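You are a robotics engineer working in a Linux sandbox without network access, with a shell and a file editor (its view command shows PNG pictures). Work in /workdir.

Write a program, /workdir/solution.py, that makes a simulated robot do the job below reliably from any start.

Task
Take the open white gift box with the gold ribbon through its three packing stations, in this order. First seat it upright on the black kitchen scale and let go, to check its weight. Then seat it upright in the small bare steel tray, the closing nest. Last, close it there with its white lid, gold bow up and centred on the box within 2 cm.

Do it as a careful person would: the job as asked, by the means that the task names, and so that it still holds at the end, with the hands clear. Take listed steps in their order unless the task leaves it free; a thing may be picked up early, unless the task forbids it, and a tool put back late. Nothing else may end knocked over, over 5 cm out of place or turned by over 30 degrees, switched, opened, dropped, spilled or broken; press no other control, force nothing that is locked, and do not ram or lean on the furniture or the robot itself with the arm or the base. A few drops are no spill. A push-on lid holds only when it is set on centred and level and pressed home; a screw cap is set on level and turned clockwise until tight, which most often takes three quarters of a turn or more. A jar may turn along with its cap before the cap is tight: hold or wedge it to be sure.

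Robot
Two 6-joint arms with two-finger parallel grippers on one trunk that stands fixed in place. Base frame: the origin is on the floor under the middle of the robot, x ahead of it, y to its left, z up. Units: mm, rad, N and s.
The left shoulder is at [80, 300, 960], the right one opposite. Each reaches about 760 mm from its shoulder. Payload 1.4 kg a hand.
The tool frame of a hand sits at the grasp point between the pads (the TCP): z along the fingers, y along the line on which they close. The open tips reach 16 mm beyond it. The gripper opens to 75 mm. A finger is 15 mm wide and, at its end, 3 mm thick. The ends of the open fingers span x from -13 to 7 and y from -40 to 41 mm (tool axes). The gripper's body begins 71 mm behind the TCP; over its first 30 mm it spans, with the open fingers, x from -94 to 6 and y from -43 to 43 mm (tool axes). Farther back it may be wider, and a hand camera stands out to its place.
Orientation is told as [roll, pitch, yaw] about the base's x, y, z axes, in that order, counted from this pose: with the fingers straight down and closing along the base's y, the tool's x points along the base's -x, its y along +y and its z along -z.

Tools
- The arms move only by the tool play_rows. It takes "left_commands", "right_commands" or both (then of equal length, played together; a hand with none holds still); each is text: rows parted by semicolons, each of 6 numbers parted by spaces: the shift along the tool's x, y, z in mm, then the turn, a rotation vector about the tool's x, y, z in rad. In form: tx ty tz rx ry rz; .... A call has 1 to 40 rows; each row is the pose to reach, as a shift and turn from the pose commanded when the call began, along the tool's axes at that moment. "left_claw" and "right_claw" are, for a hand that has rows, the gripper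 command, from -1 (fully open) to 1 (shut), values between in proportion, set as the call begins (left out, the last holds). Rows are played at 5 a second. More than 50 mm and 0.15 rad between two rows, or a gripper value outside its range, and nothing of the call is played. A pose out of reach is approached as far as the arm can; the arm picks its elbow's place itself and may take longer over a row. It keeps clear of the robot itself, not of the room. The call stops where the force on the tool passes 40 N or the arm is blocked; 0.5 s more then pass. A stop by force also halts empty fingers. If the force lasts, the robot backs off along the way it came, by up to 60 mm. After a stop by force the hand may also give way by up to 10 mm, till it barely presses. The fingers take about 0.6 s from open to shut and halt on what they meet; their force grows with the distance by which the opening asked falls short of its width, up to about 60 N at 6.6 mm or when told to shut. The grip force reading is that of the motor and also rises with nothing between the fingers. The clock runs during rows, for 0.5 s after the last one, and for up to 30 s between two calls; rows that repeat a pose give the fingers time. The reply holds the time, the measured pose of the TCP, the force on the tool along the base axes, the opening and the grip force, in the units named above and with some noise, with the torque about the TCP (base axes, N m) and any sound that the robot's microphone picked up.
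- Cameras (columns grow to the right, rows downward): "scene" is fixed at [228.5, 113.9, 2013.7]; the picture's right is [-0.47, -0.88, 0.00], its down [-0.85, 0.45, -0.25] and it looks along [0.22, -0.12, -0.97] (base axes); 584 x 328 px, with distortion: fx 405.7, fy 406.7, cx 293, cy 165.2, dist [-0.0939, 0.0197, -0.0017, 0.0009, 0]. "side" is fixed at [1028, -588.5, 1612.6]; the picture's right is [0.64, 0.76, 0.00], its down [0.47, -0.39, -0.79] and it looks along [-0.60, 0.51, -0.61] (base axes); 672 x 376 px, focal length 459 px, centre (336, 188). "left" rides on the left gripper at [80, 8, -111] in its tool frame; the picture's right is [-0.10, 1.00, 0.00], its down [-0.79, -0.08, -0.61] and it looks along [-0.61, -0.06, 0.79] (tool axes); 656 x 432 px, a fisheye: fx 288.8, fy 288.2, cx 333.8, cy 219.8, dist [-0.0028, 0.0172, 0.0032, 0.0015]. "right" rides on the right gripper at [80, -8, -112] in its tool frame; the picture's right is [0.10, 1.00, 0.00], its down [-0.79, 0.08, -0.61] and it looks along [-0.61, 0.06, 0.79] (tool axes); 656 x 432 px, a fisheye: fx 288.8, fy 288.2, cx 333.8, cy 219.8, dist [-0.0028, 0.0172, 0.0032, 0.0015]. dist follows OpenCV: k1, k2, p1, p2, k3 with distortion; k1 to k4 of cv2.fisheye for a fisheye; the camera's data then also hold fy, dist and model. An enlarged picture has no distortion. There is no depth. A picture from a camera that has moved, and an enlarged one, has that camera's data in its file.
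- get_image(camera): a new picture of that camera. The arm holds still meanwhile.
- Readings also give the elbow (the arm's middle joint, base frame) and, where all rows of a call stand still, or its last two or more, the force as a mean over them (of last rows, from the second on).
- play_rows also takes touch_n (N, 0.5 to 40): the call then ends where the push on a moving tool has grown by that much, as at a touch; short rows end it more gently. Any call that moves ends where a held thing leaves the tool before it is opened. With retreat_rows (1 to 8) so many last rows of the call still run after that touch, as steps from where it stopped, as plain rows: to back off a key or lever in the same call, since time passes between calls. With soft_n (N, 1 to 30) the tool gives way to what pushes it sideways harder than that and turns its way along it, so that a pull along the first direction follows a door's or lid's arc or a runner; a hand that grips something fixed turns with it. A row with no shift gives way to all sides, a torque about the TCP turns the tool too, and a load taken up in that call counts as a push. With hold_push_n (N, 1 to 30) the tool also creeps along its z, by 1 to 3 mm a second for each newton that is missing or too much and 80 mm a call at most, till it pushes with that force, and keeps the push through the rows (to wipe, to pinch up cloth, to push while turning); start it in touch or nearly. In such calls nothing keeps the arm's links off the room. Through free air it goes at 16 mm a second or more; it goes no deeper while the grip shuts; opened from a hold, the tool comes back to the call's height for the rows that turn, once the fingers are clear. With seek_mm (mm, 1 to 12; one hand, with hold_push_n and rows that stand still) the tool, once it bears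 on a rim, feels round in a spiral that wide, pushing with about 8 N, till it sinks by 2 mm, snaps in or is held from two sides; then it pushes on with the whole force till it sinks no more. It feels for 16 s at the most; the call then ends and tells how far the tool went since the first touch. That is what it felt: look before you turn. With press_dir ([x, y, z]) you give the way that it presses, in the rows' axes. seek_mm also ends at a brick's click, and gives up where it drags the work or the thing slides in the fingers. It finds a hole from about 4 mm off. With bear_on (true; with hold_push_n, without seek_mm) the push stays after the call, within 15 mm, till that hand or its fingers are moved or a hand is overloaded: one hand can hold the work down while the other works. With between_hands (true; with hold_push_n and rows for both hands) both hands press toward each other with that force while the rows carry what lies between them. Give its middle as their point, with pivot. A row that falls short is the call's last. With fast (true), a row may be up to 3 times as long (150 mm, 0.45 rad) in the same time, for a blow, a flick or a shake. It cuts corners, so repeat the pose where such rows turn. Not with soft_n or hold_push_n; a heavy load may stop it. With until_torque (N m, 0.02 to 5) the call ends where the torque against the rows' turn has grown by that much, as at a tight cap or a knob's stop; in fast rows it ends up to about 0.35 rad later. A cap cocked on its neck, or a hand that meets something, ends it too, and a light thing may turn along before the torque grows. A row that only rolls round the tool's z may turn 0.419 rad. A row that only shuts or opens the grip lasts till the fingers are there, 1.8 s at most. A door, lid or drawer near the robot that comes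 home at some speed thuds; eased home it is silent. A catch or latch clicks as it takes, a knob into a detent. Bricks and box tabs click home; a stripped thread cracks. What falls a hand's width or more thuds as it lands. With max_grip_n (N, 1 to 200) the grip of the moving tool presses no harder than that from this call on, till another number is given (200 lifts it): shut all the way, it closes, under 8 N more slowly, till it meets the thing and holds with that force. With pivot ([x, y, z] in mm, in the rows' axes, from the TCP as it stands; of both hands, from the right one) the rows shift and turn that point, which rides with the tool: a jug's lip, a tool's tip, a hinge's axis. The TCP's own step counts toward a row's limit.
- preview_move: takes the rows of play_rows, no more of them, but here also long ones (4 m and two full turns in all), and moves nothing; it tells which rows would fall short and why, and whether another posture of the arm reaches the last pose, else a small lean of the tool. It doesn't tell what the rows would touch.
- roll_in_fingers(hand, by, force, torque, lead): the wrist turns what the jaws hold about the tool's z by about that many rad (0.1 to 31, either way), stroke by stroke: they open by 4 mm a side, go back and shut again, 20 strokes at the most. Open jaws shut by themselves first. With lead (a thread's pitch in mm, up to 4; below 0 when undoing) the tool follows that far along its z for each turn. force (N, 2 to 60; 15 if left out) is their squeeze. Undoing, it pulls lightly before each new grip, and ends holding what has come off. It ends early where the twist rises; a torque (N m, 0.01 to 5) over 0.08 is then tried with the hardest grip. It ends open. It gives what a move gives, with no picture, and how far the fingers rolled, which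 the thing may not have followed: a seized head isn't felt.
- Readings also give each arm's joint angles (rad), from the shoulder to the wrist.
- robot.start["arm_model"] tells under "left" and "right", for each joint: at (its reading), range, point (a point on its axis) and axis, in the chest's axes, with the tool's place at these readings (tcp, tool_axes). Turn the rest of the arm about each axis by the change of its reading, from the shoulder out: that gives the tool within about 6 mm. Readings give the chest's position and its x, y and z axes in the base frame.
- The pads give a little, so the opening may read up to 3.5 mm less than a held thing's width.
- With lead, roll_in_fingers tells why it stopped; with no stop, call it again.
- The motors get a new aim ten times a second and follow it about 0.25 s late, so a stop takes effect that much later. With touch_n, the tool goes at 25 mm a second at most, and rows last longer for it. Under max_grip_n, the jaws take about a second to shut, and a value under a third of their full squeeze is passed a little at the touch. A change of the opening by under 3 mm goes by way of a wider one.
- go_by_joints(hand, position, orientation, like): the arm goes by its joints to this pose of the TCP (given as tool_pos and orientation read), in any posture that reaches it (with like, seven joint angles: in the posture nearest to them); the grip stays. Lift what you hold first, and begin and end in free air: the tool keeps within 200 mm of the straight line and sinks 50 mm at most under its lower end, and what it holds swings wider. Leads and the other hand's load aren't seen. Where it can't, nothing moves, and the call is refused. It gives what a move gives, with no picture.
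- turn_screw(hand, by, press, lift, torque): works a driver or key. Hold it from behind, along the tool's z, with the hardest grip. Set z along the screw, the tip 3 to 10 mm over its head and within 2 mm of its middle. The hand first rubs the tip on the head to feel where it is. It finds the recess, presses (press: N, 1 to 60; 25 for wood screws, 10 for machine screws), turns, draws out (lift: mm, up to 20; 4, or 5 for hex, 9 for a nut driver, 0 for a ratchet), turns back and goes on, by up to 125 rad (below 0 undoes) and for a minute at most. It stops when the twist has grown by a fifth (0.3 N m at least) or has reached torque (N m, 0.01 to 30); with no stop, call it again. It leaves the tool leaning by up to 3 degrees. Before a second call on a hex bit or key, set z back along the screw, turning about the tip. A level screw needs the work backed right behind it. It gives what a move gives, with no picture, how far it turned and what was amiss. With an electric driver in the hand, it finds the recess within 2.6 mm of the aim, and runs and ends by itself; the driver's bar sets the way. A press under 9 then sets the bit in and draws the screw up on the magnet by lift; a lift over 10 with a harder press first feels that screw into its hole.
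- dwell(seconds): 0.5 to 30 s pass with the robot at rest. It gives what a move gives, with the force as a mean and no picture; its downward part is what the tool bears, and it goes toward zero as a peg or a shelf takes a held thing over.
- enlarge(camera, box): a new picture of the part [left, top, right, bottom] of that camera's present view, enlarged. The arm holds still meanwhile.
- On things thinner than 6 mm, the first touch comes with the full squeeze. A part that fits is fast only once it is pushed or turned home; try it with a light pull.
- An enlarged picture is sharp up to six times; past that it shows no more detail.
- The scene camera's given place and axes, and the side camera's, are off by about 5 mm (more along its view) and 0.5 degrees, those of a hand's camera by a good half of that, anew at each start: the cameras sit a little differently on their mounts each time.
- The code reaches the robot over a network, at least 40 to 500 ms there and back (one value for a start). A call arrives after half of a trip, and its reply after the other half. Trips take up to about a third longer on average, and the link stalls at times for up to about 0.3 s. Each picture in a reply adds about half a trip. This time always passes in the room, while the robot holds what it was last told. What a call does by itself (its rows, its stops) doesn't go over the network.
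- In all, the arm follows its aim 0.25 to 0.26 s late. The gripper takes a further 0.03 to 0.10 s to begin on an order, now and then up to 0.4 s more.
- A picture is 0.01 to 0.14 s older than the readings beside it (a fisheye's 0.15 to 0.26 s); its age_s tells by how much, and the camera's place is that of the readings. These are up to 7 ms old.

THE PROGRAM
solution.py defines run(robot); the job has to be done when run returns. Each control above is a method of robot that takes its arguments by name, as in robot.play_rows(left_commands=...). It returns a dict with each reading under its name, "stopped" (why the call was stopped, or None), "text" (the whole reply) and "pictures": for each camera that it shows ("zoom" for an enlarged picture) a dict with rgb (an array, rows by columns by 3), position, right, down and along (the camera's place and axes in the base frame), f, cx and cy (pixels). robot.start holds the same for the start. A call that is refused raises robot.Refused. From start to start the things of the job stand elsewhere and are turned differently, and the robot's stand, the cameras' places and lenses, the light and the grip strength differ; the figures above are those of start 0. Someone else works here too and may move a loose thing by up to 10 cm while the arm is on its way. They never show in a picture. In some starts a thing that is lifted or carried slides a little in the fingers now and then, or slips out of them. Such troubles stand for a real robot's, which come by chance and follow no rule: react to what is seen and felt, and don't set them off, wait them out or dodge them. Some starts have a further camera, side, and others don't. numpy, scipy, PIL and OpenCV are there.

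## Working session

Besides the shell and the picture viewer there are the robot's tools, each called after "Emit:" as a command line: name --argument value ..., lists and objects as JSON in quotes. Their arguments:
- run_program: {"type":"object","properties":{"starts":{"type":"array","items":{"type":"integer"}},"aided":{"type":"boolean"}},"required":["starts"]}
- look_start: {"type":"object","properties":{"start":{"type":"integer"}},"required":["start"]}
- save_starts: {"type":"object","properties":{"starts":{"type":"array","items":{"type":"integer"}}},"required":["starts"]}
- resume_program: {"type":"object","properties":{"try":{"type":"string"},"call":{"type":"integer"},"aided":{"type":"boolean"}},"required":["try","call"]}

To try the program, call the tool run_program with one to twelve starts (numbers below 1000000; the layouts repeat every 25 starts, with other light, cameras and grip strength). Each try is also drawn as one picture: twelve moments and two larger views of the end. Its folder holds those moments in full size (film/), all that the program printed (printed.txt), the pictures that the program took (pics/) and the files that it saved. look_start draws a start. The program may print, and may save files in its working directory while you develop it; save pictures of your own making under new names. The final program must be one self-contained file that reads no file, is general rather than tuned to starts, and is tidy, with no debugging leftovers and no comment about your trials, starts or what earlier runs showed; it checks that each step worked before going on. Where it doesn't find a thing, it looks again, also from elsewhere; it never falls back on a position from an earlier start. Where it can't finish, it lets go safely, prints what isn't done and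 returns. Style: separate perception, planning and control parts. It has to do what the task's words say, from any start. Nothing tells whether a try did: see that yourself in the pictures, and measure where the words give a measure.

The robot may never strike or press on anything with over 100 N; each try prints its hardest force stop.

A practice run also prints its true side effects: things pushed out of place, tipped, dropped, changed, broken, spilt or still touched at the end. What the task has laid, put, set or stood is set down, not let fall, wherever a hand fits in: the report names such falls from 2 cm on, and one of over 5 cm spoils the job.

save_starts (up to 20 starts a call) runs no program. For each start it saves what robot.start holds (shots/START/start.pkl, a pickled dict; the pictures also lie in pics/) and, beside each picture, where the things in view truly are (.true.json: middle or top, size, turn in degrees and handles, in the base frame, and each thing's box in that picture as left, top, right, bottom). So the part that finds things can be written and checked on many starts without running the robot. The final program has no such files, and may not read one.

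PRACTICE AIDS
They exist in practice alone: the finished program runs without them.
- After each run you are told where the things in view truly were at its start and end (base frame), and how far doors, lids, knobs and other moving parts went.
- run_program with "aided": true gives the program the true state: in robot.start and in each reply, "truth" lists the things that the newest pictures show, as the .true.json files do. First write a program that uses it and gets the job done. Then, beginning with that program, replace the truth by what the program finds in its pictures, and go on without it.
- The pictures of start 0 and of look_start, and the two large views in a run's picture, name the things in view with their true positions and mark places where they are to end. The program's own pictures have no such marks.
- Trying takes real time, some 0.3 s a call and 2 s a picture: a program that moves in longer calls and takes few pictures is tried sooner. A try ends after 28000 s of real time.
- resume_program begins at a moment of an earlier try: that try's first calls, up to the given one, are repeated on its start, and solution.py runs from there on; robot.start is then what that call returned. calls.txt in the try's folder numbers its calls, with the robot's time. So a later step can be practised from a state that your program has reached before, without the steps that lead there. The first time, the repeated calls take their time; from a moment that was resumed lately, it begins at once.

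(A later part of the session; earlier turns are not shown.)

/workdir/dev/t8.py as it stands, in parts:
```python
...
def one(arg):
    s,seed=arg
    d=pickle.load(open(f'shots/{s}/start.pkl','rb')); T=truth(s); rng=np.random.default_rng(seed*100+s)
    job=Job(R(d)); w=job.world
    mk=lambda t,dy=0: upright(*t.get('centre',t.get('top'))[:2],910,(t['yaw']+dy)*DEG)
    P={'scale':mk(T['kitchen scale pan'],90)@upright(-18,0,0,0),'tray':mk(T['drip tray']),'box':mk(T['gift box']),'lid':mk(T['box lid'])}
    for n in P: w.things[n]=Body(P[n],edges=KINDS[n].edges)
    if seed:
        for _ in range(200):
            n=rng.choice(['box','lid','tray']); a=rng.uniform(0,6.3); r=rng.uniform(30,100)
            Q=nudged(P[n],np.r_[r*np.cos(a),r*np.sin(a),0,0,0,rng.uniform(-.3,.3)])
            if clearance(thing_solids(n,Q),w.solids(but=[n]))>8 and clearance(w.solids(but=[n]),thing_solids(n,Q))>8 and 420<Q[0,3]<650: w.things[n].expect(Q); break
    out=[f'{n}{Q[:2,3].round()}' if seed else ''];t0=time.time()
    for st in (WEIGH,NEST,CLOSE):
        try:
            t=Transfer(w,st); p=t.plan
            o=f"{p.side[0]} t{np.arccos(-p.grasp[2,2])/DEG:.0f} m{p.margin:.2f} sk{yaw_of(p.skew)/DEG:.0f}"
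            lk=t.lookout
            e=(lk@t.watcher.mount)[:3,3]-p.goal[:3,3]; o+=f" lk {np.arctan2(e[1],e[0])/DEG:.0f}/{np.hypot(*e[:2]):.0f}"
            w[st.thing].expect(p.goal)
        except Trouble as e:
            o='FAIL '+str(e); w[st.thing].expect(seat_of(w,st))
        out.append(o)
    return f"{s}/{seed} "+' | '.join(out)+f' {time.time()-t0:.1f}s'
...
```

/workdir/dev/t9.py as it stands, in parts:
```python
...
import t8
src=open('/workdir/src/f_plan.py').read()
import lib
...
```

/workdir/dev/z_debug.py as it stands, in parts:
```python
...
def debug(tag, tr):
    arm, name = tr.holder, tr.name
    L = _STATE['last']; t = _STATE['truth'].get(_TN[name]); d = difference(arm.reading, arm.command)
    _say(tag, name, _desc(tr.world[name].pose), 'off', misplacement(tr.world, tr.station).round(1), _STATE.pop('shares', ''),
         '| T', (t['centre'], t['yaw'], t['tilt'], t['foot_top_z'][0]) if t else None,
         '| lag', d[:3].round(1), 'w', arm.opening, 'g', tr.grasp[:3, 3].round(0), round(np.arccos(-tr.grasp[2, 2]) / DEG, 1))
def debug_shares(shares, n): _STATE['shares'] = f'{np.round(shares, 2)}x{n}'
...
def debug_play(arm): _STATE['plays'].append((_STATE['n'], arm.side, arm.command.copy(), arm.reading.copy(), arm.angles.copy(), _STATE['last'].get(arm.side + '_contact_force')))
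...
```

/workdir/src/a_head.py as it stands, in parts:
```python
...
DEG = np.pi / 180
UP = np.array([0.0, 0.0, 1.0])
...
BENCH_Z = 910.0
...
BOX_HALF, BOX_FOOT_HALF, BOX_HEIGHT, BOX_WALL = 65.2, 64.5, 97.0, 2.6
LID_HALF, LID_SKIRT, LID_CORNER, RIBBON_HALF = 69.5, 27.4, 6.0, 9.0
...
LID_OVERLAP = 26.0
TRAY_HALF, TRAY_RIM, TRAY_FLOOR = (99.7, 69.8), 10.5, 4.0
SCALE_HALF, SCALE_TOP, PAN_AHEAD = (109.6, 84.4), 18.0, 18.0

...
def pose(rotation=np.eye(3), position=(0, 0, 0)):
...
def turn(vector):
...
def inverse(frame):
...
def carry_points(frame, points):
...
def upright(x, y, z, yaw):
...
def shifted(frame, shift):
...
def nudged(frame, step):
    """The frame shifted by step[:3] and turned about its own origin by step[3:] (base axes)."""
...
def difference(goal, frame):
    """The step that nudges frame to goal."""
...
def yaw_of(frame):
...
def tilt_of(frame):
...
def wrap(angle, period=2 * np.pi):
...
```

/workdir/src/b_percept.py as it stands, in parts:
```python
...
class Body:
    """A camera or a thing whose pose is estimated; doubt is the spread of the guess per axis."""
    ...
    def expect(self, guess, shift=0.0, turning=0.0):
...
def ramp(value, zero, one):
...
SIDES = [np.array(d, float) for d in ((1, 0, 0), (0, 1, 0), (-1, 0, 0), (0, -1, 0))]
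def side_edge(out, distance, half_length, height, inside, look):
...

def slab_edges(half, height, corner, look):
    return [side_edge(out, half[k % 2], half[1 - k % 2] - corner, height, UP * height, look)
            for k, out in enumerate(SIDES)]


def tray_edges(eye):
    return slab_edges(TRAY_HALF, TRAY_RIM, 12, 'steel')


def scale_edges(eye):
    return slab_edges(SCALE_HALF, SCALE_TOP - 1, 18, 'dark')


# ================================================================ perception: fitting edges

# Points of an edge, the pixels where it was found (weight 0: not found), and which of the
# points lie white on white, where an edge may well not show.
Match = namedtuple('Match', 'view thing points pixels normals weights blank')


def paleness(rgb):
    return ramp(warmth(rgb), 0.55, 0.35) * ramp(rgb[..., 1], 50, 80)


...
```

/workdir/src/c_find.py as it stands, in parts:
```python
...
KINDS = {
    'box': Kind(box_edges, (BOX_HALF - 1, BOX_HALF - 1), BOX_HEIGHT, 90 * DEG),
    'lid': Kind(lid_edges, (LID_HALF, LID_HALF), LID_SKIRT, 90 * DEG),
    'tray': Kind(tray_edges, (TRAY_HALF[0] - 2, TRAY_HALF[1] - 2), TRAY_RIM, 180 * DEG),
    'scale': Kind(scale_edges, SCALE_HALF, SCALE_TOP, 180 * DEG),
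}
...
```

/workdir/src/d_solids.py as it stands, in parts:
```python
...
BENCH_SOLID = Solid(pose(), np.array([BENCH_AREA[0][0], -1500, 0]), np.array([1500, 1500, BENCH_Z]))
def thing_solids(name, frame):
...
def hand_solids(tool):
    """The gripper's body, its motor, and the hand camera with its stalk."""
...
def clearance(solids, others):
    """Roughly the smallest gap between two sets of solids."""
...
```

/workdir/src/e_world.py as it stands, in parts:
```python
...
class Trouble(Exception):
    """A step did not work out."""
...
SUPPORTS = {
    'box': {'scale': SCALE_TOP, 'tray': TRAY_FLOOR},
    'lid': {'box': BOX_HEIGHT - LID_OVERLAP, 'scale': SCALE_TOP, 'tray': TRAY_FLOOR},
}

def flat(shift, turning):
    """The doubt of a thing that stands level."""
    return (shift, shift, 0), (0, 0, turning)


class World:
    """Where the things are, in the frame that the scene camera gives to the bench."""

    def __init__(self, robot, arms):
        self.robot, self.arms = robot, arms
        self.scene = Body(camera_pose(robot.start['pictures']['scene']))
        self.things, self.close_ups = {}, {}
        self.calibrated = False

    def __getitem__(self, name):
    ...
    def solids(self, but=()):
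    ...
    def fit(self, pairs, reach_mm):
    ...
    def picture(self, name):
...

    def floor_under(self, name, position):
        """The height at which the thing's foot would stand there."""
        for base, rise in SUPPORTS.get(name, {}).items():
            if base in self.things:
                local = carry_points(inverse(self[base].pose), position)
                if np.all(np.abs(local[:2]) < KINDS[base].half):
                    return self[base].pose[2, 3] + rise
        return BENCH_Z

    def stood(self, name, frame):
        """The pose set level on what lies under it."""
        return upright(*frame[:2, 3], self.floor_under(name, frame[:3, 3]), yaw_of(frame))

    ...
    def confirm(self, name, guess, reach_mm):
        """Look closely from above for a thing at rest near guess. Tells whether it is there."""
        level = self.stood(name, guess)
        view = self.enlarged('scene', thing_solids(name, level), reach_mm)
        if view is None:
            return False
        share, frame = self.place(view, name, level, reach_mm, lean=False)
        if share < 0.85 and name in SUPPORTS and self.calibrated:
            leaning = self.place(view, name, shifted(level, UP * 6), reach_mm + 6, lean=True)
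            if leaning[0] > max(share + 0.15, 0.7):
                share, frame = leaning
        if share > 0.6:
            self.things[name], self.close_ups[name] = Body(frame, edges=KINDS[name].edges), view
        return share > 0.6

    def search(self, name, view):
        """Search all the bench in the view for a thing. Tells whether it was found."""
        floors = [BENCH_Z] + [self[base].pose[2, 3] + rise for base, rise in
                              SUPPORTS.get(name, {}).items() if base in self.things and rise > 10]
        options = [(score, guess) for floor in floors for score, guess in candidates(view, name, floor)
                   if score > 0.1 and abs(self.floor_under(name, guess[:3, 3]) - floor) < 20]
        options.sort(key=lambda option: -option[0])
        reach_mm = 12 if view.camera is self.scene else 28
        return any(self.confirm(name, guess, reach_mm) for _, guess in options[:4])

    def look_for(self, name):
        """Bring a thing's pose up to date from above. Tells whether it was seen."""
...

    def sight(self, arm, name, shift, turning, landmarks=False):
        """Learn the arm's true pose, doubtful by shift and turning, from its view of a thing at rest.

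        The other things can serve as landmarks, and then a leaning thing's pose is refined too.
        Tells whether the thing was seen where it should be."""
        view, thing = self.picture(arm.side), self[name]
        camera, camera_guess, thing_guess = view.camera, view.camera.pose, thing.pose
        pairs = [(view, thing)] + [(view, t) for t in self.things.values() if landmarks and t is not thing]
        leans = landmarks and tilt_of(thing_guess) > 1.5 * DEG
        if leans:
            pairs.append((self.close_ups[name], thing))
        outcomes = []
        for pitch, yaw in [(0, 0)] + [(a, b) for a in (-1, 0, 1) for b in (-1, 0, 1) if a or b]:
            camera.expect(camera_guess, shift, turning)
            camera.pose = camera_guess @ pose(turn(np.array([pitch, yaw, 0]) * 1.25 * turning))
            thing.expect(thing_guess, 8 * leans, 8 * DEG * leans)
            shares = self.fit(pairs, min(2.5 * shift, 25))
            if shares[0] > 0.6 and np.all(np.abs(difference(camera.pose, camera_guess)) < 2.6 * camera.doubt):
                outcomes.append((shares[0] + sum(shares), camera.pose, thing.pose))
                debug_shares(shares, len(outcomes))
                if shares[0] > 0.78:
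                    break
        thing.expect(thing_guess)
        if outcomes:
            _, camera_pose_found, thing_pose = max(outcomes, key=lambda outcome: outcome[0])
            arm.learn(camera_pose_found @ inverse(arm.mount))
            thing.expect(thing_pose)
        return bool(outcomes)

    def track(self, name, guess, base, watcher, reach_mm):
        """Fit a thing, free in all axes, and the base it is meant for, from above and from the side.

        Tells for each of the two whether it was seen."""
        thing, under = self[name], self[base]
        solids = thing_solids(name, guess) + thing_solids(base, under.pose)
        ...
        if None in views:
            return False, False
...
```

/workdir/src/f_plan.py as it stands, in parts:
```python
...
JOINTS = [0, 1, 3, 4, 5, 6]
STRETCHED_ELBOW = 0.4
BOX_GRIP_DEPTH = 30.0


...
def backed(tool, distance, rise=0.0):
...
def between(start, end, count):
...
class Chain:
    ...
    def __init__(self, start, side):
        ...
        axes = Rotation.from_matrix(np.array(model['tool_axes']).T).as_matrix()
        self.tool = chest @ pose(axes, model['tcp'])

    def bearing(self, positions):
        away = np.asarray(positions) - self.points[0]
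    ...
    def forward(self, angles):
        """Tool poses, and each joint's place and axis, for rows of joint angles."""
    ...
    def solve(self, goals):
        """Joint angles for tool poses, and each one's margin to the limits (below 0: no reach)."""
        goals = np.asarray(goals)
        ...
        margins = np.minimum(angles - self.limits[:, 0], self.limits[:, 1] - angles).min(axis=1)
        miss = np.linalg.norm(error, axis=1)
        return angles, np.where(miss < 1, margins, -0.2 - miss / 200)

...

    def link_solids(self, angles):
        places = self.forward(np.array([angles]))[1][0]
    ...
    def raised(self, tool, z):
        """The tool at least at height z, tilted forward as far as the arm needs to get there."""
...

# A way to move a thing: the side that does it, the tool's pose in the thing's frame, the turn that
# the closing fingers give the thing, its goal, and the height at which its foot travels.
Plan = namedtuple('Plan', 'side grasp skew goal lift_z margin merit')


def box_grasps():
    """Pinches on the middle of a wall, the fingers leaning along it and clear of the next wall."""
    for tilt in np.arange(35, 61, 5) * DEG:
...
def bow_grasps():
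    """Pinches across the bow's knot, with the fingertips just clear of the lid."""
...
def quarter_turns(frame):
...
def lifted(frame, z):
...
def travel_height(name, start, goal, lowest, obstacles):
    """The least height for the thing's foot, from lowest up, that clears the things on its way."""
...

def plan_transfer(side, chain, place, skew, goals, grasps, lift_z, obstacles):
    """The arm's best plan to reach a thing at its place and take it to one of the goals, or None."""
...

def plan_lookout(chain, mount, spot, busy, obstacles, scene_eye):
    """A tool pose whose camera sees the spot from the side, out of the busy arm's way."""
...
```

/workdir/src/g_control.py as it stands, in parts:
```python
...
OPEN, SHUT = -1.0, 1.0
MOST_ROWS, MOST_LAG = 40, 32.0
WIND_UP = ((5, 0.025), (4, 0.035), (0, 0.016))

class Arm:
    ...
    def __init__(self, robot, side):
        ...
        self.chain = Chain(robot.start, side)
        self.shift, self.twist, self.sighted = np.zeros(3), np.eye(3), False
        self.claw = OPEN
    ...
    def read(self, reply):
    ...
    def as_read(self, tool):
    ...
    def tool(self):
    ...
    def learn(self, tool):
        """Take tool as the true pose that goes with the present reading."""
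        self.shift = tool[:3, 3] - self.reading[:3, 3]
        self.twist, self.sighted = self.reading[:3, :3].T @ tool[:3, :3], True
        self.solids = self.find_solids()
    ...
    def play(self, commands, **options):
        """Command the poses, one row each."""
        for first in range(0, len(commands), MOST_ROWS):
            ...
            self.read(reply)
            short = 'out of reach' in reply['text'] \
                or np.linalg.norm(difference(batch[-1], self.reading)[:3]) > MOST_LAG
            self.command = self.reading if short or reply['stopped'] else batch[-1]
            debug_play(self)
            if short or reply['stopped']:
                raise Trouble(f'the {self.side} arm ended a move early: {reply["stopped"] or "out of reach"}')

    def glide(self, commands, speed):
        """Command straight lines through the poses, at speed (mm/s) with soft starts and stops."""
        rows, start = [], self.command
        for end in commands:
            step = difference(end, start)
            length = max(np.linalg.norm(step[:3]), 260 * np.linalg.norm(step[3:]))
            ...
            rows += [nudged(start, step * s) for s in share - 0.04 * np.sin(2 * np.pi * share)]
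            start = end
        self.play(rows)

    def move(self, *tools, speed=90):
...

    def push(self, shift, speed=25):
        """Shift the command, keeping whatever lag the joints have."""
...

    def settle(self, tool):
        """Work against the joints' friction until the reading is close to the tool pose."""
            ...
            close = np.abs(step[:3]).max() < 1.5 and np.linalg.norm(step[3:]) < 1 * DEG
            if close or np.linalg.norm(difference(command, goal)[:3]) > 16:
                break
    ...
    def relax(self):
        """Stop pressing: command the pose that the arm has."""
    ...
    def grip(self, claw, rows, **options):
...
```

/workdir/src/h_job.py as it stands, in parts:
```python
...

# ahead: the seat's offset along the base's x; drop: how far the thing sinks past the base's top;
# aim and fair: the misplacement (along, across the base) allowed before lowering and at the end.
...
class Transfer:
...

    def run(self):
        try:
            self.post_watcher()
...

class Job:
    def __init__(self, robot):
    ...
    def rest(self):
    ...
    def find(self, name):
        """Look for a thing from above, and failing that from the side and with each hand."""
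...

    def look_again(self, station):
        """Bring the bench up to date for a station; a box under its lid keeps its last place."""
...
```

```bash
cd /workdir; cp -r src /workdir/v/src_012; python3 - <<'EOF'
def sub(s,old,new):
    assert s.count(old)==1,(s.count(old),old)
    return s.replace(old,new)
def cut(s,a,b,new):
    i=s.index(a); j=s.index(b,i) if b else len(s)
    return s[:i]+new+s[j:]

# ---------------- perception
p='/workdir/src/b_percept.py'; s=open(p).read()
s=cut(s,"def slab_edges(","# ================================================================ perception: fitting",'''def tray_edges(eye):
    return [side_edge(out, TRAY_HALF[k % 2], TRAY_HALF[1 - k % 2] - 12, TRAY_RIM, UP * TRAY_RIM, 'steel')
            for k, out in enumerate(SIDES)]


def scale_edges(eye):
    """The outline of the scale's rounded rim, but not where the dark underside shows below it."""
    edges = []
    for k, out in enumerate(SIDES):
        hub, hub_z = SCALE_HALF[k % 2] - SCALE_ROUNDING, SCALE_TOP - SCALE_ROUNDING
        slant = np.arctan2(eye @ out - hub, eye[2] - hub_z)
        if slant < 42 * DEG:
            edges.append(side_edge(out, hub + SCALE_ROUNDING * np.cos(slant), SCALE_HALF[1 - k % 2] - 18,
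                                   hub_z - SCALE_ROUNDING * np.sin(slant), UP * hub_z, 'dark'))
    return edges


''')
open(p,'w').write(s)
p='/workdir/src/a_head.py'; s=open(p).read()
s=sub(s,"SCALE_HALF, SCALE_TOP, PAN_AHEAD = (109.6, 84.4), 18.0, 18.0","SCALE_HALF, SCALE_TOP, SCALE_ROUNDING, PAN_AHEAD = (109.8, 84.8), 18.0, 3.0, 18.0")
open(p,'w').write(s)

# ---------------- world
p='/workdir/src/e_world.py'; s=open(p).read()
s=sub(s,'''def flat(shift, turning):''','''LEVEL = 1.8 * DEG


def flat(shift, turning):''')
s=s.replace("}\n\n\nLEVEL","}\nLEVEL")
s=sub(s,'''class World:
''','''def leanings(name, frame):
    """Guesses for a thing that is not level: one side propped up, or all of it."""
    top = frame @ pose(position=UP * KINDS[name].height)
    yield shifted(frame, UP * {'box': TRAY_RIM - TRAY_FLOOR, 'lid': LID_OVERLAP}[name])
    for angle in (4 * DEG, 11 * DEG):
        for axis in SIDES:
            yield top @ pose(turn(axis * angle), UP * BOX_HALF * angle) \\
                @ pose(position=-UP * KINDS[name].height)


class World:
''')
s=sub(s,"self.things, self.close_ups = {}, {}","self.things, self.close_ups, self.homes = {}, {}, {}")
s=cut(s,"        if share < 0.85 and name in SUPPORTS","    def search(",'''        if share < 0.85 and name in SUPPORTS and self.calibrated:
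            leaning = max((self.place(view, name, option, 10, lean=True)
                           for option in leanings(name, frame if share > 0.4 else level)),
                          key=lambda outcome: outcome[0])
            if leaning[0] > max(share + 0.1, 0.7):
                share, frame = leaning
        if share < 0.6:
            return False
        self.things[name], self.close_ups[name] = Body(frame, edges=KINDS[name].edges), view
        if tilt_of(frame) < LEVEL and self.base_under(name, frame[:3, 3]) in (None, 'scale'):
            self.homes[name] = self.stood(name, frame)
        return True

''')
s=cut(s,"    def floor_under(","    def stood(",'''    def base_under(self, name, position):
        """What the thing would stand on there; None for the bench."""
        for base in SUPPORTS.get(name, {}):
            if base in self.things:
                local = carry_points(inverse(self[base].pose), position)
                if np.all(np.abs(local[:2]) < KINDS[base].half):
                    return base
        return None

    def floor_under(self, name, position):
        base = self.base_under(name, position)
        return BENCH_Z if base is None else self[base].pose[2, 3] + SUPPORTS[name][base]

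''')
s=cut(s,"    def sight(","    def track(",'''    def locate_camera(self, pairs, shift, turning, looseness=0):
        """Fit the first pair's camera, and its thing if loose, trying several turns of the camera.

        Gives that pair's share of outline, the last pair's, and the poses of camera and thing."""
        view, thing = pairs[0]
        camera, camera_guess, thing_guess = view.camera, view.camera.pose, thing.pose
        best, best_merit = (0, 0, camera_guess, thing_guess), 0
        for pitch, yaw in [(0, 0)] + [(a, b) for a in (-1, 0, 1) for b in (-1, 0, 1) if a or b]:
            camera.expect(camera_guess, shift, turning)
            camera.pose = camera_guess @ pose(turn(np.array([pitch, yaw, 0]) * 1.25 * turning))
            thing.expect(thing_guess, looseness, looseness * DEG)
            shares = self.fit(pairs, min(2.5 * shift, 25))
            likely = np.all(np.abs(difference(camera.pose, camera_guess)) < 2.6 * camera.doubt)
            if likely and shares[0] + sum(shares) > best_merit:
                best, best_merit = (shares[0], shares[-1], camera.pose, thing.pose), shares[0] + sum(shares)
                debug_shares(shares, looseness)
            if best[0] > 0.78:
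                break
        camera.expect(camera_guess)
        thing.expect(thing_guess)
        return best

    def sight(self, arm, name, shift, turning, landmarks=False):
        """Learn the arm's true pose, doubtful by shift and turning, from its view of a thing at rest.

        The other things can serve as landmarks, and then it may also turn out that the thing leans.
        Tells whether the thing was seen where it should be."""
        view, thing = self.picture(arm.side), self[name]
        pairs = [(view, thing)] + [(view, t) for t in self.things.values() if landmarks and t is not thing]
        share, _, camera, _ = self.locate_camera(pairs, shift, turning)
        leans = tilt_of(thing.pose) > LEVEL
        if landmarks and name in SUPPORTS and (leans or share < 0.72):
            loose_share, from_above, loose_camera, frame = self.locate_camera(
                pairs + [(self.close_ups[name], thing)], shift, turning, looseness=8)
            if loose_share > max(share + 0.12 * (not leans), 0.6) and from_above > 0.6:
                share, camera = loose_share, loose_camera
                thing.expect(frame)
        if share > 0.6:
            arm.learn(camera @ inverse(arm.mount))
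        return share > 0.6

''')
open(p,'w').write(s)

# ---------------- planning
p='/workdir/src/f_plan.py'; s=open(p).read()
s=sub(s,"STRETCHED_ELBOW = 0.4\nBOX_GRIP_DEPTH = 30.0\n","STRETCHED_ELBOW = 0.3\nBOX_GRIP_DEPTH = 30.0\nHOOK_LEAN, HOOK_SLOPE, HOOK_PUSH = 4 * DEG, 0.5, 2.0\n")
s=sub(s,'''        self.tool = chest @ pose(axes, model['tcp'])
''','''        self.tool = chest @ pose(axes, model['tcp'])
        self.span = np.linalg.norm(np.diff(self.points[1:4], axis=0), axis=1).sum() - 3
''')
s=sub(s,'''        """Joint angles for tool poses, and each one's margin to the limits (below 0: no reach)."""''','''        """Joint angles for tool poses, and each one's margin (below 0: out of reach).

        The margin is the least of the angles left to the joints' limits and the dm left to stretch."""''')
s=sub(s,'''        miss = np.linalg.norm(error, axis=1)
''','''        margins = np.minimum(margins, (self.span - np.linalg.norm(places[:, 3] - places[:, 1], axis=1)) / 100)
        miss = np.linalg.norm(error, axis=1)
''')
s=sub(s,'''    def link_solids(self, angles):''','''    def toward(self, tool, shift):
        """The tool shifted by as much of shift as the arm can reach."""
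        options = [shifted(tool, shift * share) for share in np.linspace(0, 1, 7)]
        return options[max(np.flatnonzero(self.solve(options)[1] > 0), default=0)]

    def link_solids(self, angles):''')
s=cut(s,"# A way to move a thing:","def box_grasps",'''# A way to move a thing: the side that does it, the tool's pose in the thing's frame, the turn that
# the closing fingers give the thing, its goal, the corner that goes down first, and the height at
# which its foot travels.
Plan = namedtuple('Plan', 'side grasp skew goal corner lift_z margin merit')


''')
s=cut(s,"def plan_transfer(","def plan_lookout(",'''def leading_corner(name, seat, shoulder):
    """The lid goes down with the corner nearest to the shoulder first; the box goes down level."""
    return np.sign(carry_points(inverse(seat), shoulder)) * (1, 1, 0) * (name == 'lid')


def over_seat(seat, corner, height):
    """A thing's pose on its way down, at a height above its seat.

    The leading corner dips outside the box's rim and drifts inward, so that the two sides of the
    skirt next to it catch the box and centre it. Once all four sides overlap, the lid levels out."""
    caught = LID_OVERLAP - 2
    share = ramp(height, 6, caught)
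    drift = HOOK_SLOPE * (max(height, caught) - LID_OVERLAP) - HOOK_PUSH
    return seat @ pose(turn(np.cross(UP, corner) * HOOK_LEAN * share), corner * drift * share + UP * height)


def plan_transfer(side, chain, name, place, skew, goals, lift_z, obstacles):
    """The arm's best plan to reach a thing at its place and take it to one of the goals, or None."""
    def faces_away(tool):
        heading = np.arctan2(tool[1, 2], tool[0, 2])
        return abs(wrap(heading - chain.bearing(tool[:3, 3]))) < 85 * DEG and abs(heading) < 105 * DEG

    start, ways, routes = place @ skew, [], []
    for grasp in box_grasps() if name == 'box' else bow_grasps():
        for goal in goals:
            if faces_away(start @ grasp) and faces_away(goal @ grasp):
                corner = leading_corner(name, goal, chain.points[0])
                passed = (start, lifted(start, lift_z), over_seat(goal, corner, lift_z - goal[2, 3]),
                          shifted(goal, UP * 20), goal)
                ways.append((grasp, skew, goal, corner, lift_z))
                routes.append([frame @ grasp for frame in passed]
                              + [backed(end @ grasp, 70) for end in (start, goal)])
    options = []
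    for way, route, margin in zip(ways, routes, chain.margins(routes) if routes else []):
        tilt, swing = np.arccos(-way[0][2, 2]), np.linalg.norm(difference(way[2], start)[3:])
        merit = min(margin, 0.42) - 0.5 * abs(tilt - 43 * DEG) - 0.03 * swing
        if margin > 0:
            options.append((Plan(side, *way, margin, merit), route))
    for plan, route in sorted(options, key=lambda option: -option[0].merit):
        if clearance([s for tool in route for s in hand_solids(tool)], obstacles + [BENCH_SOLID]) > 12:
            return plan
    return None


def plan_moves(chains, name, start, goals, lift_z, obstacles):
    """Plans for a transfer, best first. A bow that lies across the arm is gripped askew."""
    plans = []
    for skew in (0,) if name == 'box' else (0, 12, -12, 22, -22, 32, -32):
        for side, chain in chains.items():
            plan = plan_transfer(side, chain, name, start, upright(0, 0, 0, skew * DEG), goals,
                                 lift_z, obstacles)
            if plan is not None:
                plans.append((round(max(0.15 - plan.margin, 0) * 25), abs(skew), -plan.merit, len(plans), plan))
    return [ranked[-1] for ranked in sorted(plans)]


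''')
open(p,'w').write(s)

# ---------------- control
p='/workdir/src/g_control.py'; s=open(p).read()
s=sub(s,"MOST_ROWS, MOST_LAG = 40, 32.0\nWIND_UP = ((5, 0.025), (4, 0.035), (0, 0.016))","MOST_ROWS, MOST_SHORTFALL = 40, 35.0\nWIND_UP = np.array([0.016, 0.0, 0.02, 0.02, 0.035, 0.025])")
s=sub(s,"self.shift, self.twist, self.sighted = np.zeros(3), np.eye(3), False","self.shift, self.twist = np.zeros(3), np.eye(3)")
s=sub(s,"self.twist, self.sighted = self.reading[:3, :3].T @ tool[:3, :3], True","self.twist = self.reading[:3, :3].T @ tool[:3, :3]")
s=sub(s,'''"""Command the poses, one row each."""''','''"""Command the poses, one row each. Tells whether the arm could reach them all."""''')
s=cut(s,"            short = 'out of reach'","    def glide(",'''            short = 'out of reach' in reply['text']
            self.command = self.reading if short or reply['stopped'] else batch[-1]
            debug_play(self)
            if reply['stopped']:
                raise Trouble(f'the {self.side} arm was stopped: {reply["stopped"]}')
            if short:
                if np.linalg.norm(difference(commands[-1], self.reading)[:3]) > MOST_SHORTFALL:
                    raise Trouble(f'the {self.side} arm cannot reach its goal')
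                return False
        return True

''')
s=sub(s,"            start = end\n        self.play(rows)","            start = end\n        return self.play(rows)")
s=cut(s,"    def push(","    def settle(",'''    def follow(self, tools):
        """Pass through the tool poses, one row each, keeping whatever lag the joints have."""
        lag = difference(self.command, self.reading)
        self.play([nudged(self.as_read(tool), lag) for tool in tools])

    def rise(self, distance):
        """Go straight up until the reading has risen by the distance."""
        goal_z = self.reading[2, 3] + distance
        for _ in range(3):
            left = goal_z - self.reading[2, 3]
            if left > 4:
                self.glide([self.chain.toward(self.command, UP * (left + 6))], 60)

    def hoist(self, *tools, speed):
        """Move, aiming higher by as much as the arm hangs below its command now."""
        sag = max(self.command[2, 3] - self.reading[2, 3], 0)
        self.glide([self.chain.toward(self.as_read(tool), UP * sag) for tool in tools], speed)

''')
s=sub(s,"if close or np.linalg.norm(difference(command, goal)[:3]) > 16:","if close or np.linalg.norm(difference(command, goal)[:3]) > 24:")
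s+='''

class Easing:
    """Moves of an arm down a line onto much the same pose, each from the same side in every joint.

    Friction then leaves much the same lag each time, so the mean lag so far is allowed for."""

    def __init__(self, arm, line):
        self.arm, self.line, self.sides, self.lags = arm, line, None, []

    def go(self, tool):
        arm, chain = self.arm, self.arm.chain
        lag = np.mean(self.lags[-4:], axis=0) if self.lags else np.r_[-UP * 8, 0, 0, 0]
        command = nudged(arm.as_read(tool), -lag)
        high = chain.toward(command, self.line * 26)
        low_angles, high_angles = chain.solve([command, high])[0]
        travel = high_angles - low_angles
        if self.sides is None:
            self.sides = np.where(travel > 0.002, 1, -1)
        extra = self.sides * np.maximum(WIND_UP - np.abs(travel), 0)
        plain, wound = chain.forward(np.array([high_angles, high_angles + extra]))[0]
        if arm.glide([wound @ inverse(plain) @ high, command], 45):
            self.lags.append(difference(arm.reading, command))
        else:
            arm.glide([command], 45)
'''
open(p,'w').write(s)

# ---------------- job
p='/workdir/src/h_job.py'; s=open(p).read()
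s=cut(s,"# ahead: the seat's","class Job:",'''# ahead: the seat's offset along the base's x; clear: the height above the seat at which the thing
# clears the base's top; aim and fair: the misplacement (along and across the base) allowed before
# lowering and at the end.
Station = namedtuple('Station', 'thing base ahead clear aim fair words')
WEIGH = Station('box', 'scale', PAN_AHEAD, 0.0, (3.5, 3.0), (9, 8), 'weigh the box on the scale')
NEST = Station('box', 'tray', 0.0, TRAY_RIM - TRAY_FLOOR, (5.0, 1.5), (22, 3.8), 'seat the box in the tray')
CLOSE = Station('lid', 'box', 0.0, LID_OVERLAP + 2 * LID_HALF * HOOK_LEAN, (1.6, 1.6), (7, 7),
                'close the box with its lid')

HELD_OPENING = {'box': (1.2, 6.0), 'lid': (6.0, 40.0)}
GRIP_FORCE = 40
TRAVEL_GAP, HOVER_GAP = 34.0, 8.0
MOST_TROUBLES = 12


def seat_of(world, station, like=None):
    """The thing's seated pose on its base: the quarter turn nearest to like, or to its own pose."""
    rise = SUPPORTS[station.thing][station.base]
    seat = world[station.base].pose @ upright(station.ahead, 0, rise, 0)
    yaw = yaw_of(world[station.thing].pose if like is None else like)
    return min(quarter_turns(seat), key=lambda option: abs(wrap(yaw_of(option) - yaw)))


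def misplacement(world, station, goal):
    """How far the corners of the thing's foot lie off the goal, along and across the base."""
    corners = [BOX_HALF * (SIDES[k] + SIDES[k - 1]) for k in range(4)]
    off = carry_points(world[station.thing].pose, corners) - carry_points(goal, corners)
    return np.abs(off @ world[station.base].pose[:3, :2]).max(axis=0)


def is_seated(world, station, most_tilt=LEVEL):
    frame, seat = world[station.thing].pose, seat_of(world, station)
    return np.all(misplacement(world, station, seat) < station.fair) \\
        and frame[2, 3] - seat[2, 3] < 7 and tilt_of(frame) < most_tilt


def check_sight(world, arm, name, shift=15, turning=4 * DEG, landmarks=True):
    if not world.sight(arm, name, shift, turning, landmarks):
        raise Trouble(f'the {arm.side} hand does not see the {name} where it was')


class Watcher:
    """An arm whose camera watches a station from the side, out of the way of the busy solids."""

    def __init__(self, world, station, arm, busy):
        self.world, self.station, self.arm = world, station, arm
        seat = seat_of(world, station)
        self.lookout = plan_lookout(arm.chain, arm.mount, np.r_[seat[:2, 3], BENCH_Z + 65], busy,
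                                    world.solids() + thing_solids(station.thing, seat),
                                    world.scene.pose[:3, 3])

    def post(self):
        self.arm.move(self.lookout, speed=150)
        self.arm.grip(OPEN, 2)
        check_sight(self.world, self.arm, self.station.base)

    def watch(self, guess, reach_mm, may_be_hidden=False):
        name, base = self.station.thing, self.station.base
        thing_seen, base_seen = self.world.track(name, guess, base, self.arm, reach_mm)
        if not base_seen:
            raise Trouble(f'the {base} is not where it was')
        if not thing_seen and not may_be_hidden:
            raise Trouble(f'the {name} is not where it should be')


class Transfer:
    """One thing taken to its seat: one arm carries it while the other watches."""

    def __init__(self, world, station):
        self.world, self.station, self.name = world, station, station.thing
        start, seat = world[self.name].pose, seat_of(world, station)
        others = world.solids(but=[self.name])
        lowest = max(start[2, 3], seat[2, 3] + station.clear, BENCH_Z + SCALE_TOP) + TRAVEL_GAP
        lift_z = travel_height(self.name, start, seat, lowest, others)
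        chains = {side: arm.chain for side, arm in world.arms.items()}
        for self.plan in plan_moves(chains, self.name, start, quarter_turns(seat), lift_z, others):
            self.holder = world.arms[self.plan.side]
            self.grasp, self.origin = self.plan.grasp, start @ self.plan.skew
            other_arm = world.arms['left' if self.plan.side == 'right' else 'right']
            self.watcher = Watcher(world, station, other_arm, self.swept_solids())
            if self.watcher.lookout is not None:
                break
        else:
            raise Trouble(f'the arms cannot take the {self.name} to the {station.base}')
        self.easing = Easing(self.holder, difference(self.above(station.clear + 1),
                                                     self.above(station.clear))[:3])
        self.reaching = False

    def run(self):
        try:
            self.watcher.post()
            self.pick()
            self.carry()
            self.set_down()
        except Trouble:
            self.put_back()
            raise
        finally:
            self.let_go()
        self.watcher.watch(self.world[self.name].pose, 8)
        debug('done', self)
        if not is_seated(self.world, self.station):
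            raise Trouble(f'the {self.name} does not sit right on the {self.station.base}')

    # ---- where things are

    def above(self, height):
        return over_seat(seat_of(self.world, self.station, self.plan.goal), self.plan.corner, height)

    def height(self):
        return self.world[self.name].pose[2, 3] - self.above(0)[2, 3]

    def entry(self):
        return self.above(self.plan.lift_z - self.above(0)[2, 3])

    def held_pose(self):
        return self.holder.tool @ inverse(self.grasp)

    def way(self, start, end):
        """Tool poses that carry the thing at its travel height from over start to end."""
        start = lifted(start, self.plan.lift_z)
        return [frame @ self.grasp for frame in (start, *between(start, end, 3))]

    def swept_solids(self):
        chain = self.holder.chain
        tools = self.way(self.origin, self.entry()) + [backed(self.origin @ self.grasp, 110, 25)]
        return [solid for tool, angles in zip(tools, chain.solve(tools)[0])
                for solid in hand_solids(tool) + chain.link_solids(angles)]

    def deviation(self):
        """How far the thing is off its way down: sideways at its corners, and in lean."""
        goal = self.above(self.height())
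        return misplacement(self.world, self.station, goal), tilt_of(inverse(goal) @ self.world[self.name].pose)

    # ---- checks

    def holds(self):
        low, high = HELD_OPENING[self.name]
        return self.holder.claw == SHUT and low < self.holder.opening < high

    def check_grip(self):
        if not self.holds():
            raise Trouble(f'the {self.name} is not in the fingers')

    def watch_held(self, reach_mm, may_be_hidden=False):
        """See where the held thing is, and from that how it now sits in the fingers."""
        self.check_grip()
        self.watcher.watch(self.held_pose(), reach_mm, may_be_hidden)
        self.grasp = inverse(self.world[self.name].pose) @ self.holder.tool
        debug('watch', self)

    # ---- steps

    def pick(self):
        """Close in on the thing in three stages, looking after each, and grip it."""
        world, arm = self.world, self.holder
        far = backed(self.origin @ self.grasp, 110, 25)
        arm.move(arm.chain.raised(far, BENCH_Z + 190), far, speed=130)
        check_sight(world, arm, self.name)
        self.origin = world[self.name].pose @ self.plan.skew
        goal = self.origin @ self.grasp
        self.reaching = True
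        arm.hoist(backed(goal, 55, 10), speed=80)
        check_sight(world, arm, self.name, 5, 1.5 * DEG, landmarks=False)
        arm.hoist(shifted(goal, UP * 2), speed=50)
        check_sight(world, arm, self.name, 3, 1 * DEG, landmarks=False)
        arm.settle(goal)
        debug('at grasp', self)
        self.grasp = inverse(self.origin) @ arm.tool
        arm.grip(SHUT, 7, max_grip_n=GRIP_FORCE)
        debug('gripped', self)
        self.check_grip()

    def carry(self):
        """Lift the thing, see how it hangs, and take it to a place high over its seat."""
        self.holder.rise(self.plan.lift_z - self.origin[2, 3] + 100 * np.sin(tilt_of(self.origin)))
        self.watch_held(14, may_be_hidden=True)
        if self.station is CLOSE and not is_seated(self.world, NEST):
            raise Trouble('the box is no longer seated in the tray')
        self.holder.hoist(*self.way(self.held_pose(), self.entry()), speed=80)
        self.check_grip()
        self.easing.go(self.above(self.station.clear + TRAVEL_GAP - 10) @ self.grasp)
        self.watch_held(14)

    def align(self):
        """Bring the thing onto its way down, just clear of the base; each try widens the aim a little."""
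        for tries in range(10):
            off, lean = self.deviation()
            low = self.height() < self.station.clear + HOVER_GAP + 8
            if low and max(*(off / self.station.aim), lean / (1.2 * DEG)) < 1 + 0.1 * tries:
                return
            gap = HOVER_GAP + 6 * (off.max() > 7 or lean > 3 * DEG)
            self.easing.go(self.above(self.station.clear + gap) @ self.grasp)
            self.watch_held(6)
        raise Trouble(f'the {self.name} cannot be lined up with the {self.station.base}')

    def lower(self):
        """Lower the thing in short steps until it bears on its seat. Tells whether it got there."""
        for _ in range(7):
            before = self.height()
            last = before < 12
            aim = -5 if last else max(before - 20, 4)
            heights = np.linspace(before, aim, int(abs(before - aim) / 4) + 2)[1:]
            self.holder.follow([self.above(height) @ self.grasp for height in heights])
            self.watch_held(5)
            if last:
                return is_seated(self.world, self.station, most_tilt=3 * DEG)
            blocked = self.height() > aim + 8 or self.deviation()[1] > 3.5 * DEG
            if blocked and self.height() > 10:
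                break
        return False

    def set_down(self):
        for _ in range(5):
            self.align()
            if self.lower():
                return
            self.holder.rise(self.station.clear + HOVER_GAP - self.height())
            self.watch_held(8)
            self.easing.go(self.above(self.station.clear + HOVER_GAP + 6) @ self.grasp)
            self.watch_held(8)
        raise Trouble(f'the {self.name} does not go down onto the {self.station.base}')

    def put_back(self):
        """Stand a thing that is still in the fingers where it last stood freely, or else where it is."""
        arm = self.holder
        if not self.holds():
            return
        places = quarter_turns(self.world.homes[self.name])
        margins = arm.chain.solve([lifted(place, self.plan.lift_z) @ self.grasp for place in places])[1]
        turns = [abs(wrap(yaw_of(place) - yaw_of(self.origin))) for place in places]
        place = places[np.argmax(np.minimum(margins, 0.1) - 0.02 * np.array(turns))]
        try:
            arm.rise(self.plan.lift_z - self.held_pose()[2, 3])
            arm.hoist(*self.way(self.held_pose(), lifted(place, self.plan.lift_z)), speed=70)
        except Trouble:
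            place = self.world.stood(self.name, self.held_pose())
        if self.holds():
            arm.move(place @ self.grasp, speed=40)
            arm.settle(shifted(place, -UP * 3) @ self.grasp)

    def let_go(self):
        arm = self.holder
        if arm.claw == SHUT:
            arm.relax()
            arm.grip(-0.3, 5)
            arm.claw = OPEN
        if self.reaching:
            arm.move(backed(arm.tool, 50, 30), speed=60)
        arm.rest()


''')
s=cut(s,"    def look_again(","    def run(self):\n        troubles",'''    def box_is_covered(self):
        return self.world['lid'].pose[2, 3] > BENCH_Z + BOX_HEIGHT / 2

    def look_again(self, station):
        """Bring the bench up to date for a station; a box under its lid keeps its last place."""
        self.find(station.thing)
        if not (station is CLOSE and self.box_is_covered()):
            self.find(station.base)
        for name in KINDS:
            if name not in (station.thing, station.base):
                self.world.look_for(name)

    def inspect(self, station):
        """Look from the side at a thing that seems to be seated already."""
        for arm, other in (self.arms.values(), reversed(self.arms.values())):
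            watcher = Watcher(self.world, station, arm, other.solids)
            if watcher.lookout is not None:
                watcher.post()
                watcher.watch(self.world[station.thing].pose, 10)
                arm.rest()
                return

    def is_done(self, station):
        return is_seated(self.world, station) and (station is not CLOSE or is_seated(self.world, NEST))

    def advance(self):
        station = self.undone[0]
        self.look_again(station)
        if station is CLOSE and not is_seated(self.world, NEST) and not self.box_is_covered():
            self.undone.insert(0, NEST)
            raise Trouble('the box is no longer seated in the tray')
        if self.is_done(station):
            self.inspect(station)
        if not self.is_done(station):
            Transfer(self.world, station).run()
        self.rest()
        if self.is_done(station):
            self.undone.pop(0)
        else:
            raise Trouble('the closed box does not sit right in the tray')

''')
open(p,'w').write(s)

p='/workdir/dev/z_debug.py'; s=open(p).read()
s=sub(s,"'off', misplacement(tr.world, tr.station).round(1),","'off', tr.deviation()[0].round(1), 'h', round(tr.height(), 1),")
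open(p,'w').write(s)
p='/workdir/dev/t8.py'; s=open(p).read()
s=s.replace("lk=t.lookout","lk=t.watcher.lookout").replace("t.watcher.mount","t.watcher.arm.mount").replace("rng.uniform(-.3,.3)","0")
open(p,'w').write(s)
EOF
dev/build.sh; python3 dev/t8.py 0
```

```text
1616 solution.py
0/0  | l t45 m0.49 sk0 lk -120/300 | l t60 m0.36 sk0 lk -132/340 | r t45 m0.42 sk0 lk 108/340 0.5s
1/0  | l t45 m0.62 sk0 lk -132/340 | l t50 m0.46 sk0 lk -144/390 | r t45 m0.38 sk0 lk 120/390 0.6s
2/0  | l t45 m0.74 sk0 lk -108/440 | l t45 m0.63 sk0 lk -120/300 | r t55 m0.32 sk12 lk 96/340 0.6s
3/0  | l t45 m0.44 sk0 lk -132/340 | l t45 m0.48 sk0 lk -120/300 | r t45 m0.39 sk0 lk 108/340 0.5s
4/0  | l t45 m0.83 sk0 lk -132/340 | l t50 m0.50 sk0 lk -108/300 | r t55 m0.24 sk-22 lk 96/300 0.4s
5/0  | l t45 m0.67 sk0 lk -108/390 | l t45 m0.74 sk0 lk -108/300 | r t45 m0.56 sk0 lk 108/340 0.6s
6/0  | l t45 m0.45 sk0 lk -120/340 | l t60 m0.43 sk0 lk -120/300 | r t50 m0.39 sk32 lk 108/340 0.7s
8/0  | l t50 m0.43 sk0 lk -132/340 | l t60 m0.52 sk0 lk -120/300 | r t45 m0.38 sk0 lk 108/340 0.6s
9/0  | l t60 m0.43 sk0 lk -132/390 | l t60 m0.51 sk0 lk -120/300 | r t55 m0.29 sk12 lk 120/390 0.7s
10/0  | l t45 m0.45 sk0 lk -120/300 | l t55 m0.45 sk0 lk -120/300 | r t55 m0.29 sk32 lk 108/340 0.6s
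11/0  | l t55 m0.56 sk0 lk -132/340 | l t60 m0.21 sk0 lk -120/340 | r t55 m0.25 sk22 lk 120/390 0.7s
12/0  | l t50 m0.39 sk0 lk -108/440 | l t55 m0.48 sk0 lk -120/340 | r t55 m0.53 sk0 lk 120/340 0.7s
13/0  | l t45 m0.46 sk0 lk -132/340 | l t50 m0.55 sk0 lk -144/390 | r t50 m0.55 sk0 lk 120/340 0.6s
14/0  | r t60 m0.06 sk0 lk 120/440 | r t60 m0.47 sk0 lk 108/560 | r t55 m0.26 sk-12 lk 120/390 0.6s
15/0  | l t45 m0.54 sk0 lk -108/440 | l t60 m0.36 sk0 lk -120/300 | r t45 m0.45 sk32 lk 108/340 0.6s
16/0  | l t45 m0.56 sk0 lk -132/340 | l t50 m0.48 sk0 lk -132/300 | r t55 m0.30 sk0 lk 108/300 0.4s
17/0  | l t45 m0.45 sk0 lk -120/300 | l t60 m0.27 sk0 lk -120/340 | r t55 m0.38 sk-12 lk 108/340 0.6s
18/0  | l t45 m0.88 sk0 lk -120/300 | l t45 m0.68 sk0 lk -120/300 | r t45 m0.49 sk0 lk 96/340 0.5s
19/0  | l t45 m0.54 sk0 lk -108/440 | l t45 m0.40 sk0 lk -120/340 | r t50 m0.44 sk0 lk 108/300 0.6s
20/0  | l t45 m0.66 sk0 lk -108/390 | l t45 m0.72 sk0 lk -132/390 | r t45 m0.48 sk0 lk 108/300 0.6s
21/0  | l t60 m0.49 sk0 lk -120/440 | l t60 m0.49 sk0 lk -120/300 | r t55 m0.26 sk0 lk 120/390 0.8s
22/0  | l t45 m0.45 sk0 lk -120/340 | l t60 m0.45 sk0 lk -132/340 | r t55 m0.30 sk0 lk 108/300 0.6s
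23/0  | l t45 m0.54 sk0 lk -108/440 | l t55 m0.40 sk0 lk -108/300 | r t55 m0.49 sk0 lk 108/300 0.6s
24/0  | l t45 m0.63 sk0 lk -132/340 | l t50 m0.46 sk0 lk -120/390 | r t45 m0.47 sk0 lk 108/300 0.4s
```

```bash
cd /workdir; ls; ls runs; wc -l src/*.py solution.py; cat dev/build.sh
```

```text
__pycache__
dev
pics
runs
shots
solution.py
src
start0
v
003_start0
004_start0
005_start0
006_start2
006_start5
007_start5
008_start5
009_start5
009_start6
010_start5
010_start6
011_start10
011_start14
011_start15
011_start4
011_start5
011_start6
012_start1
012_start10
012_start11
012_start12
012_start13
012_start14
012_start16
012_start17
012_start3
012_start4
012_start8
012_start9
    83 src/a_head.py
   301 src/b_percept.py
   103 src/c_find.py
    67 src/d_solids.py
   229 src/e_world.py
   236 src/f_plan.py
   171 src/g_control.py
   346 src/h_job.py
  1616 solution.py
  3152 total
#!/bin/bash
cd /workdir; cat src/[a-y]_*.py > solution.py
[ "$1" = clean ] || cat dev/z_debug.py >> solution.py
python3 -m py_compile solution.py && wc -l solution.py
```

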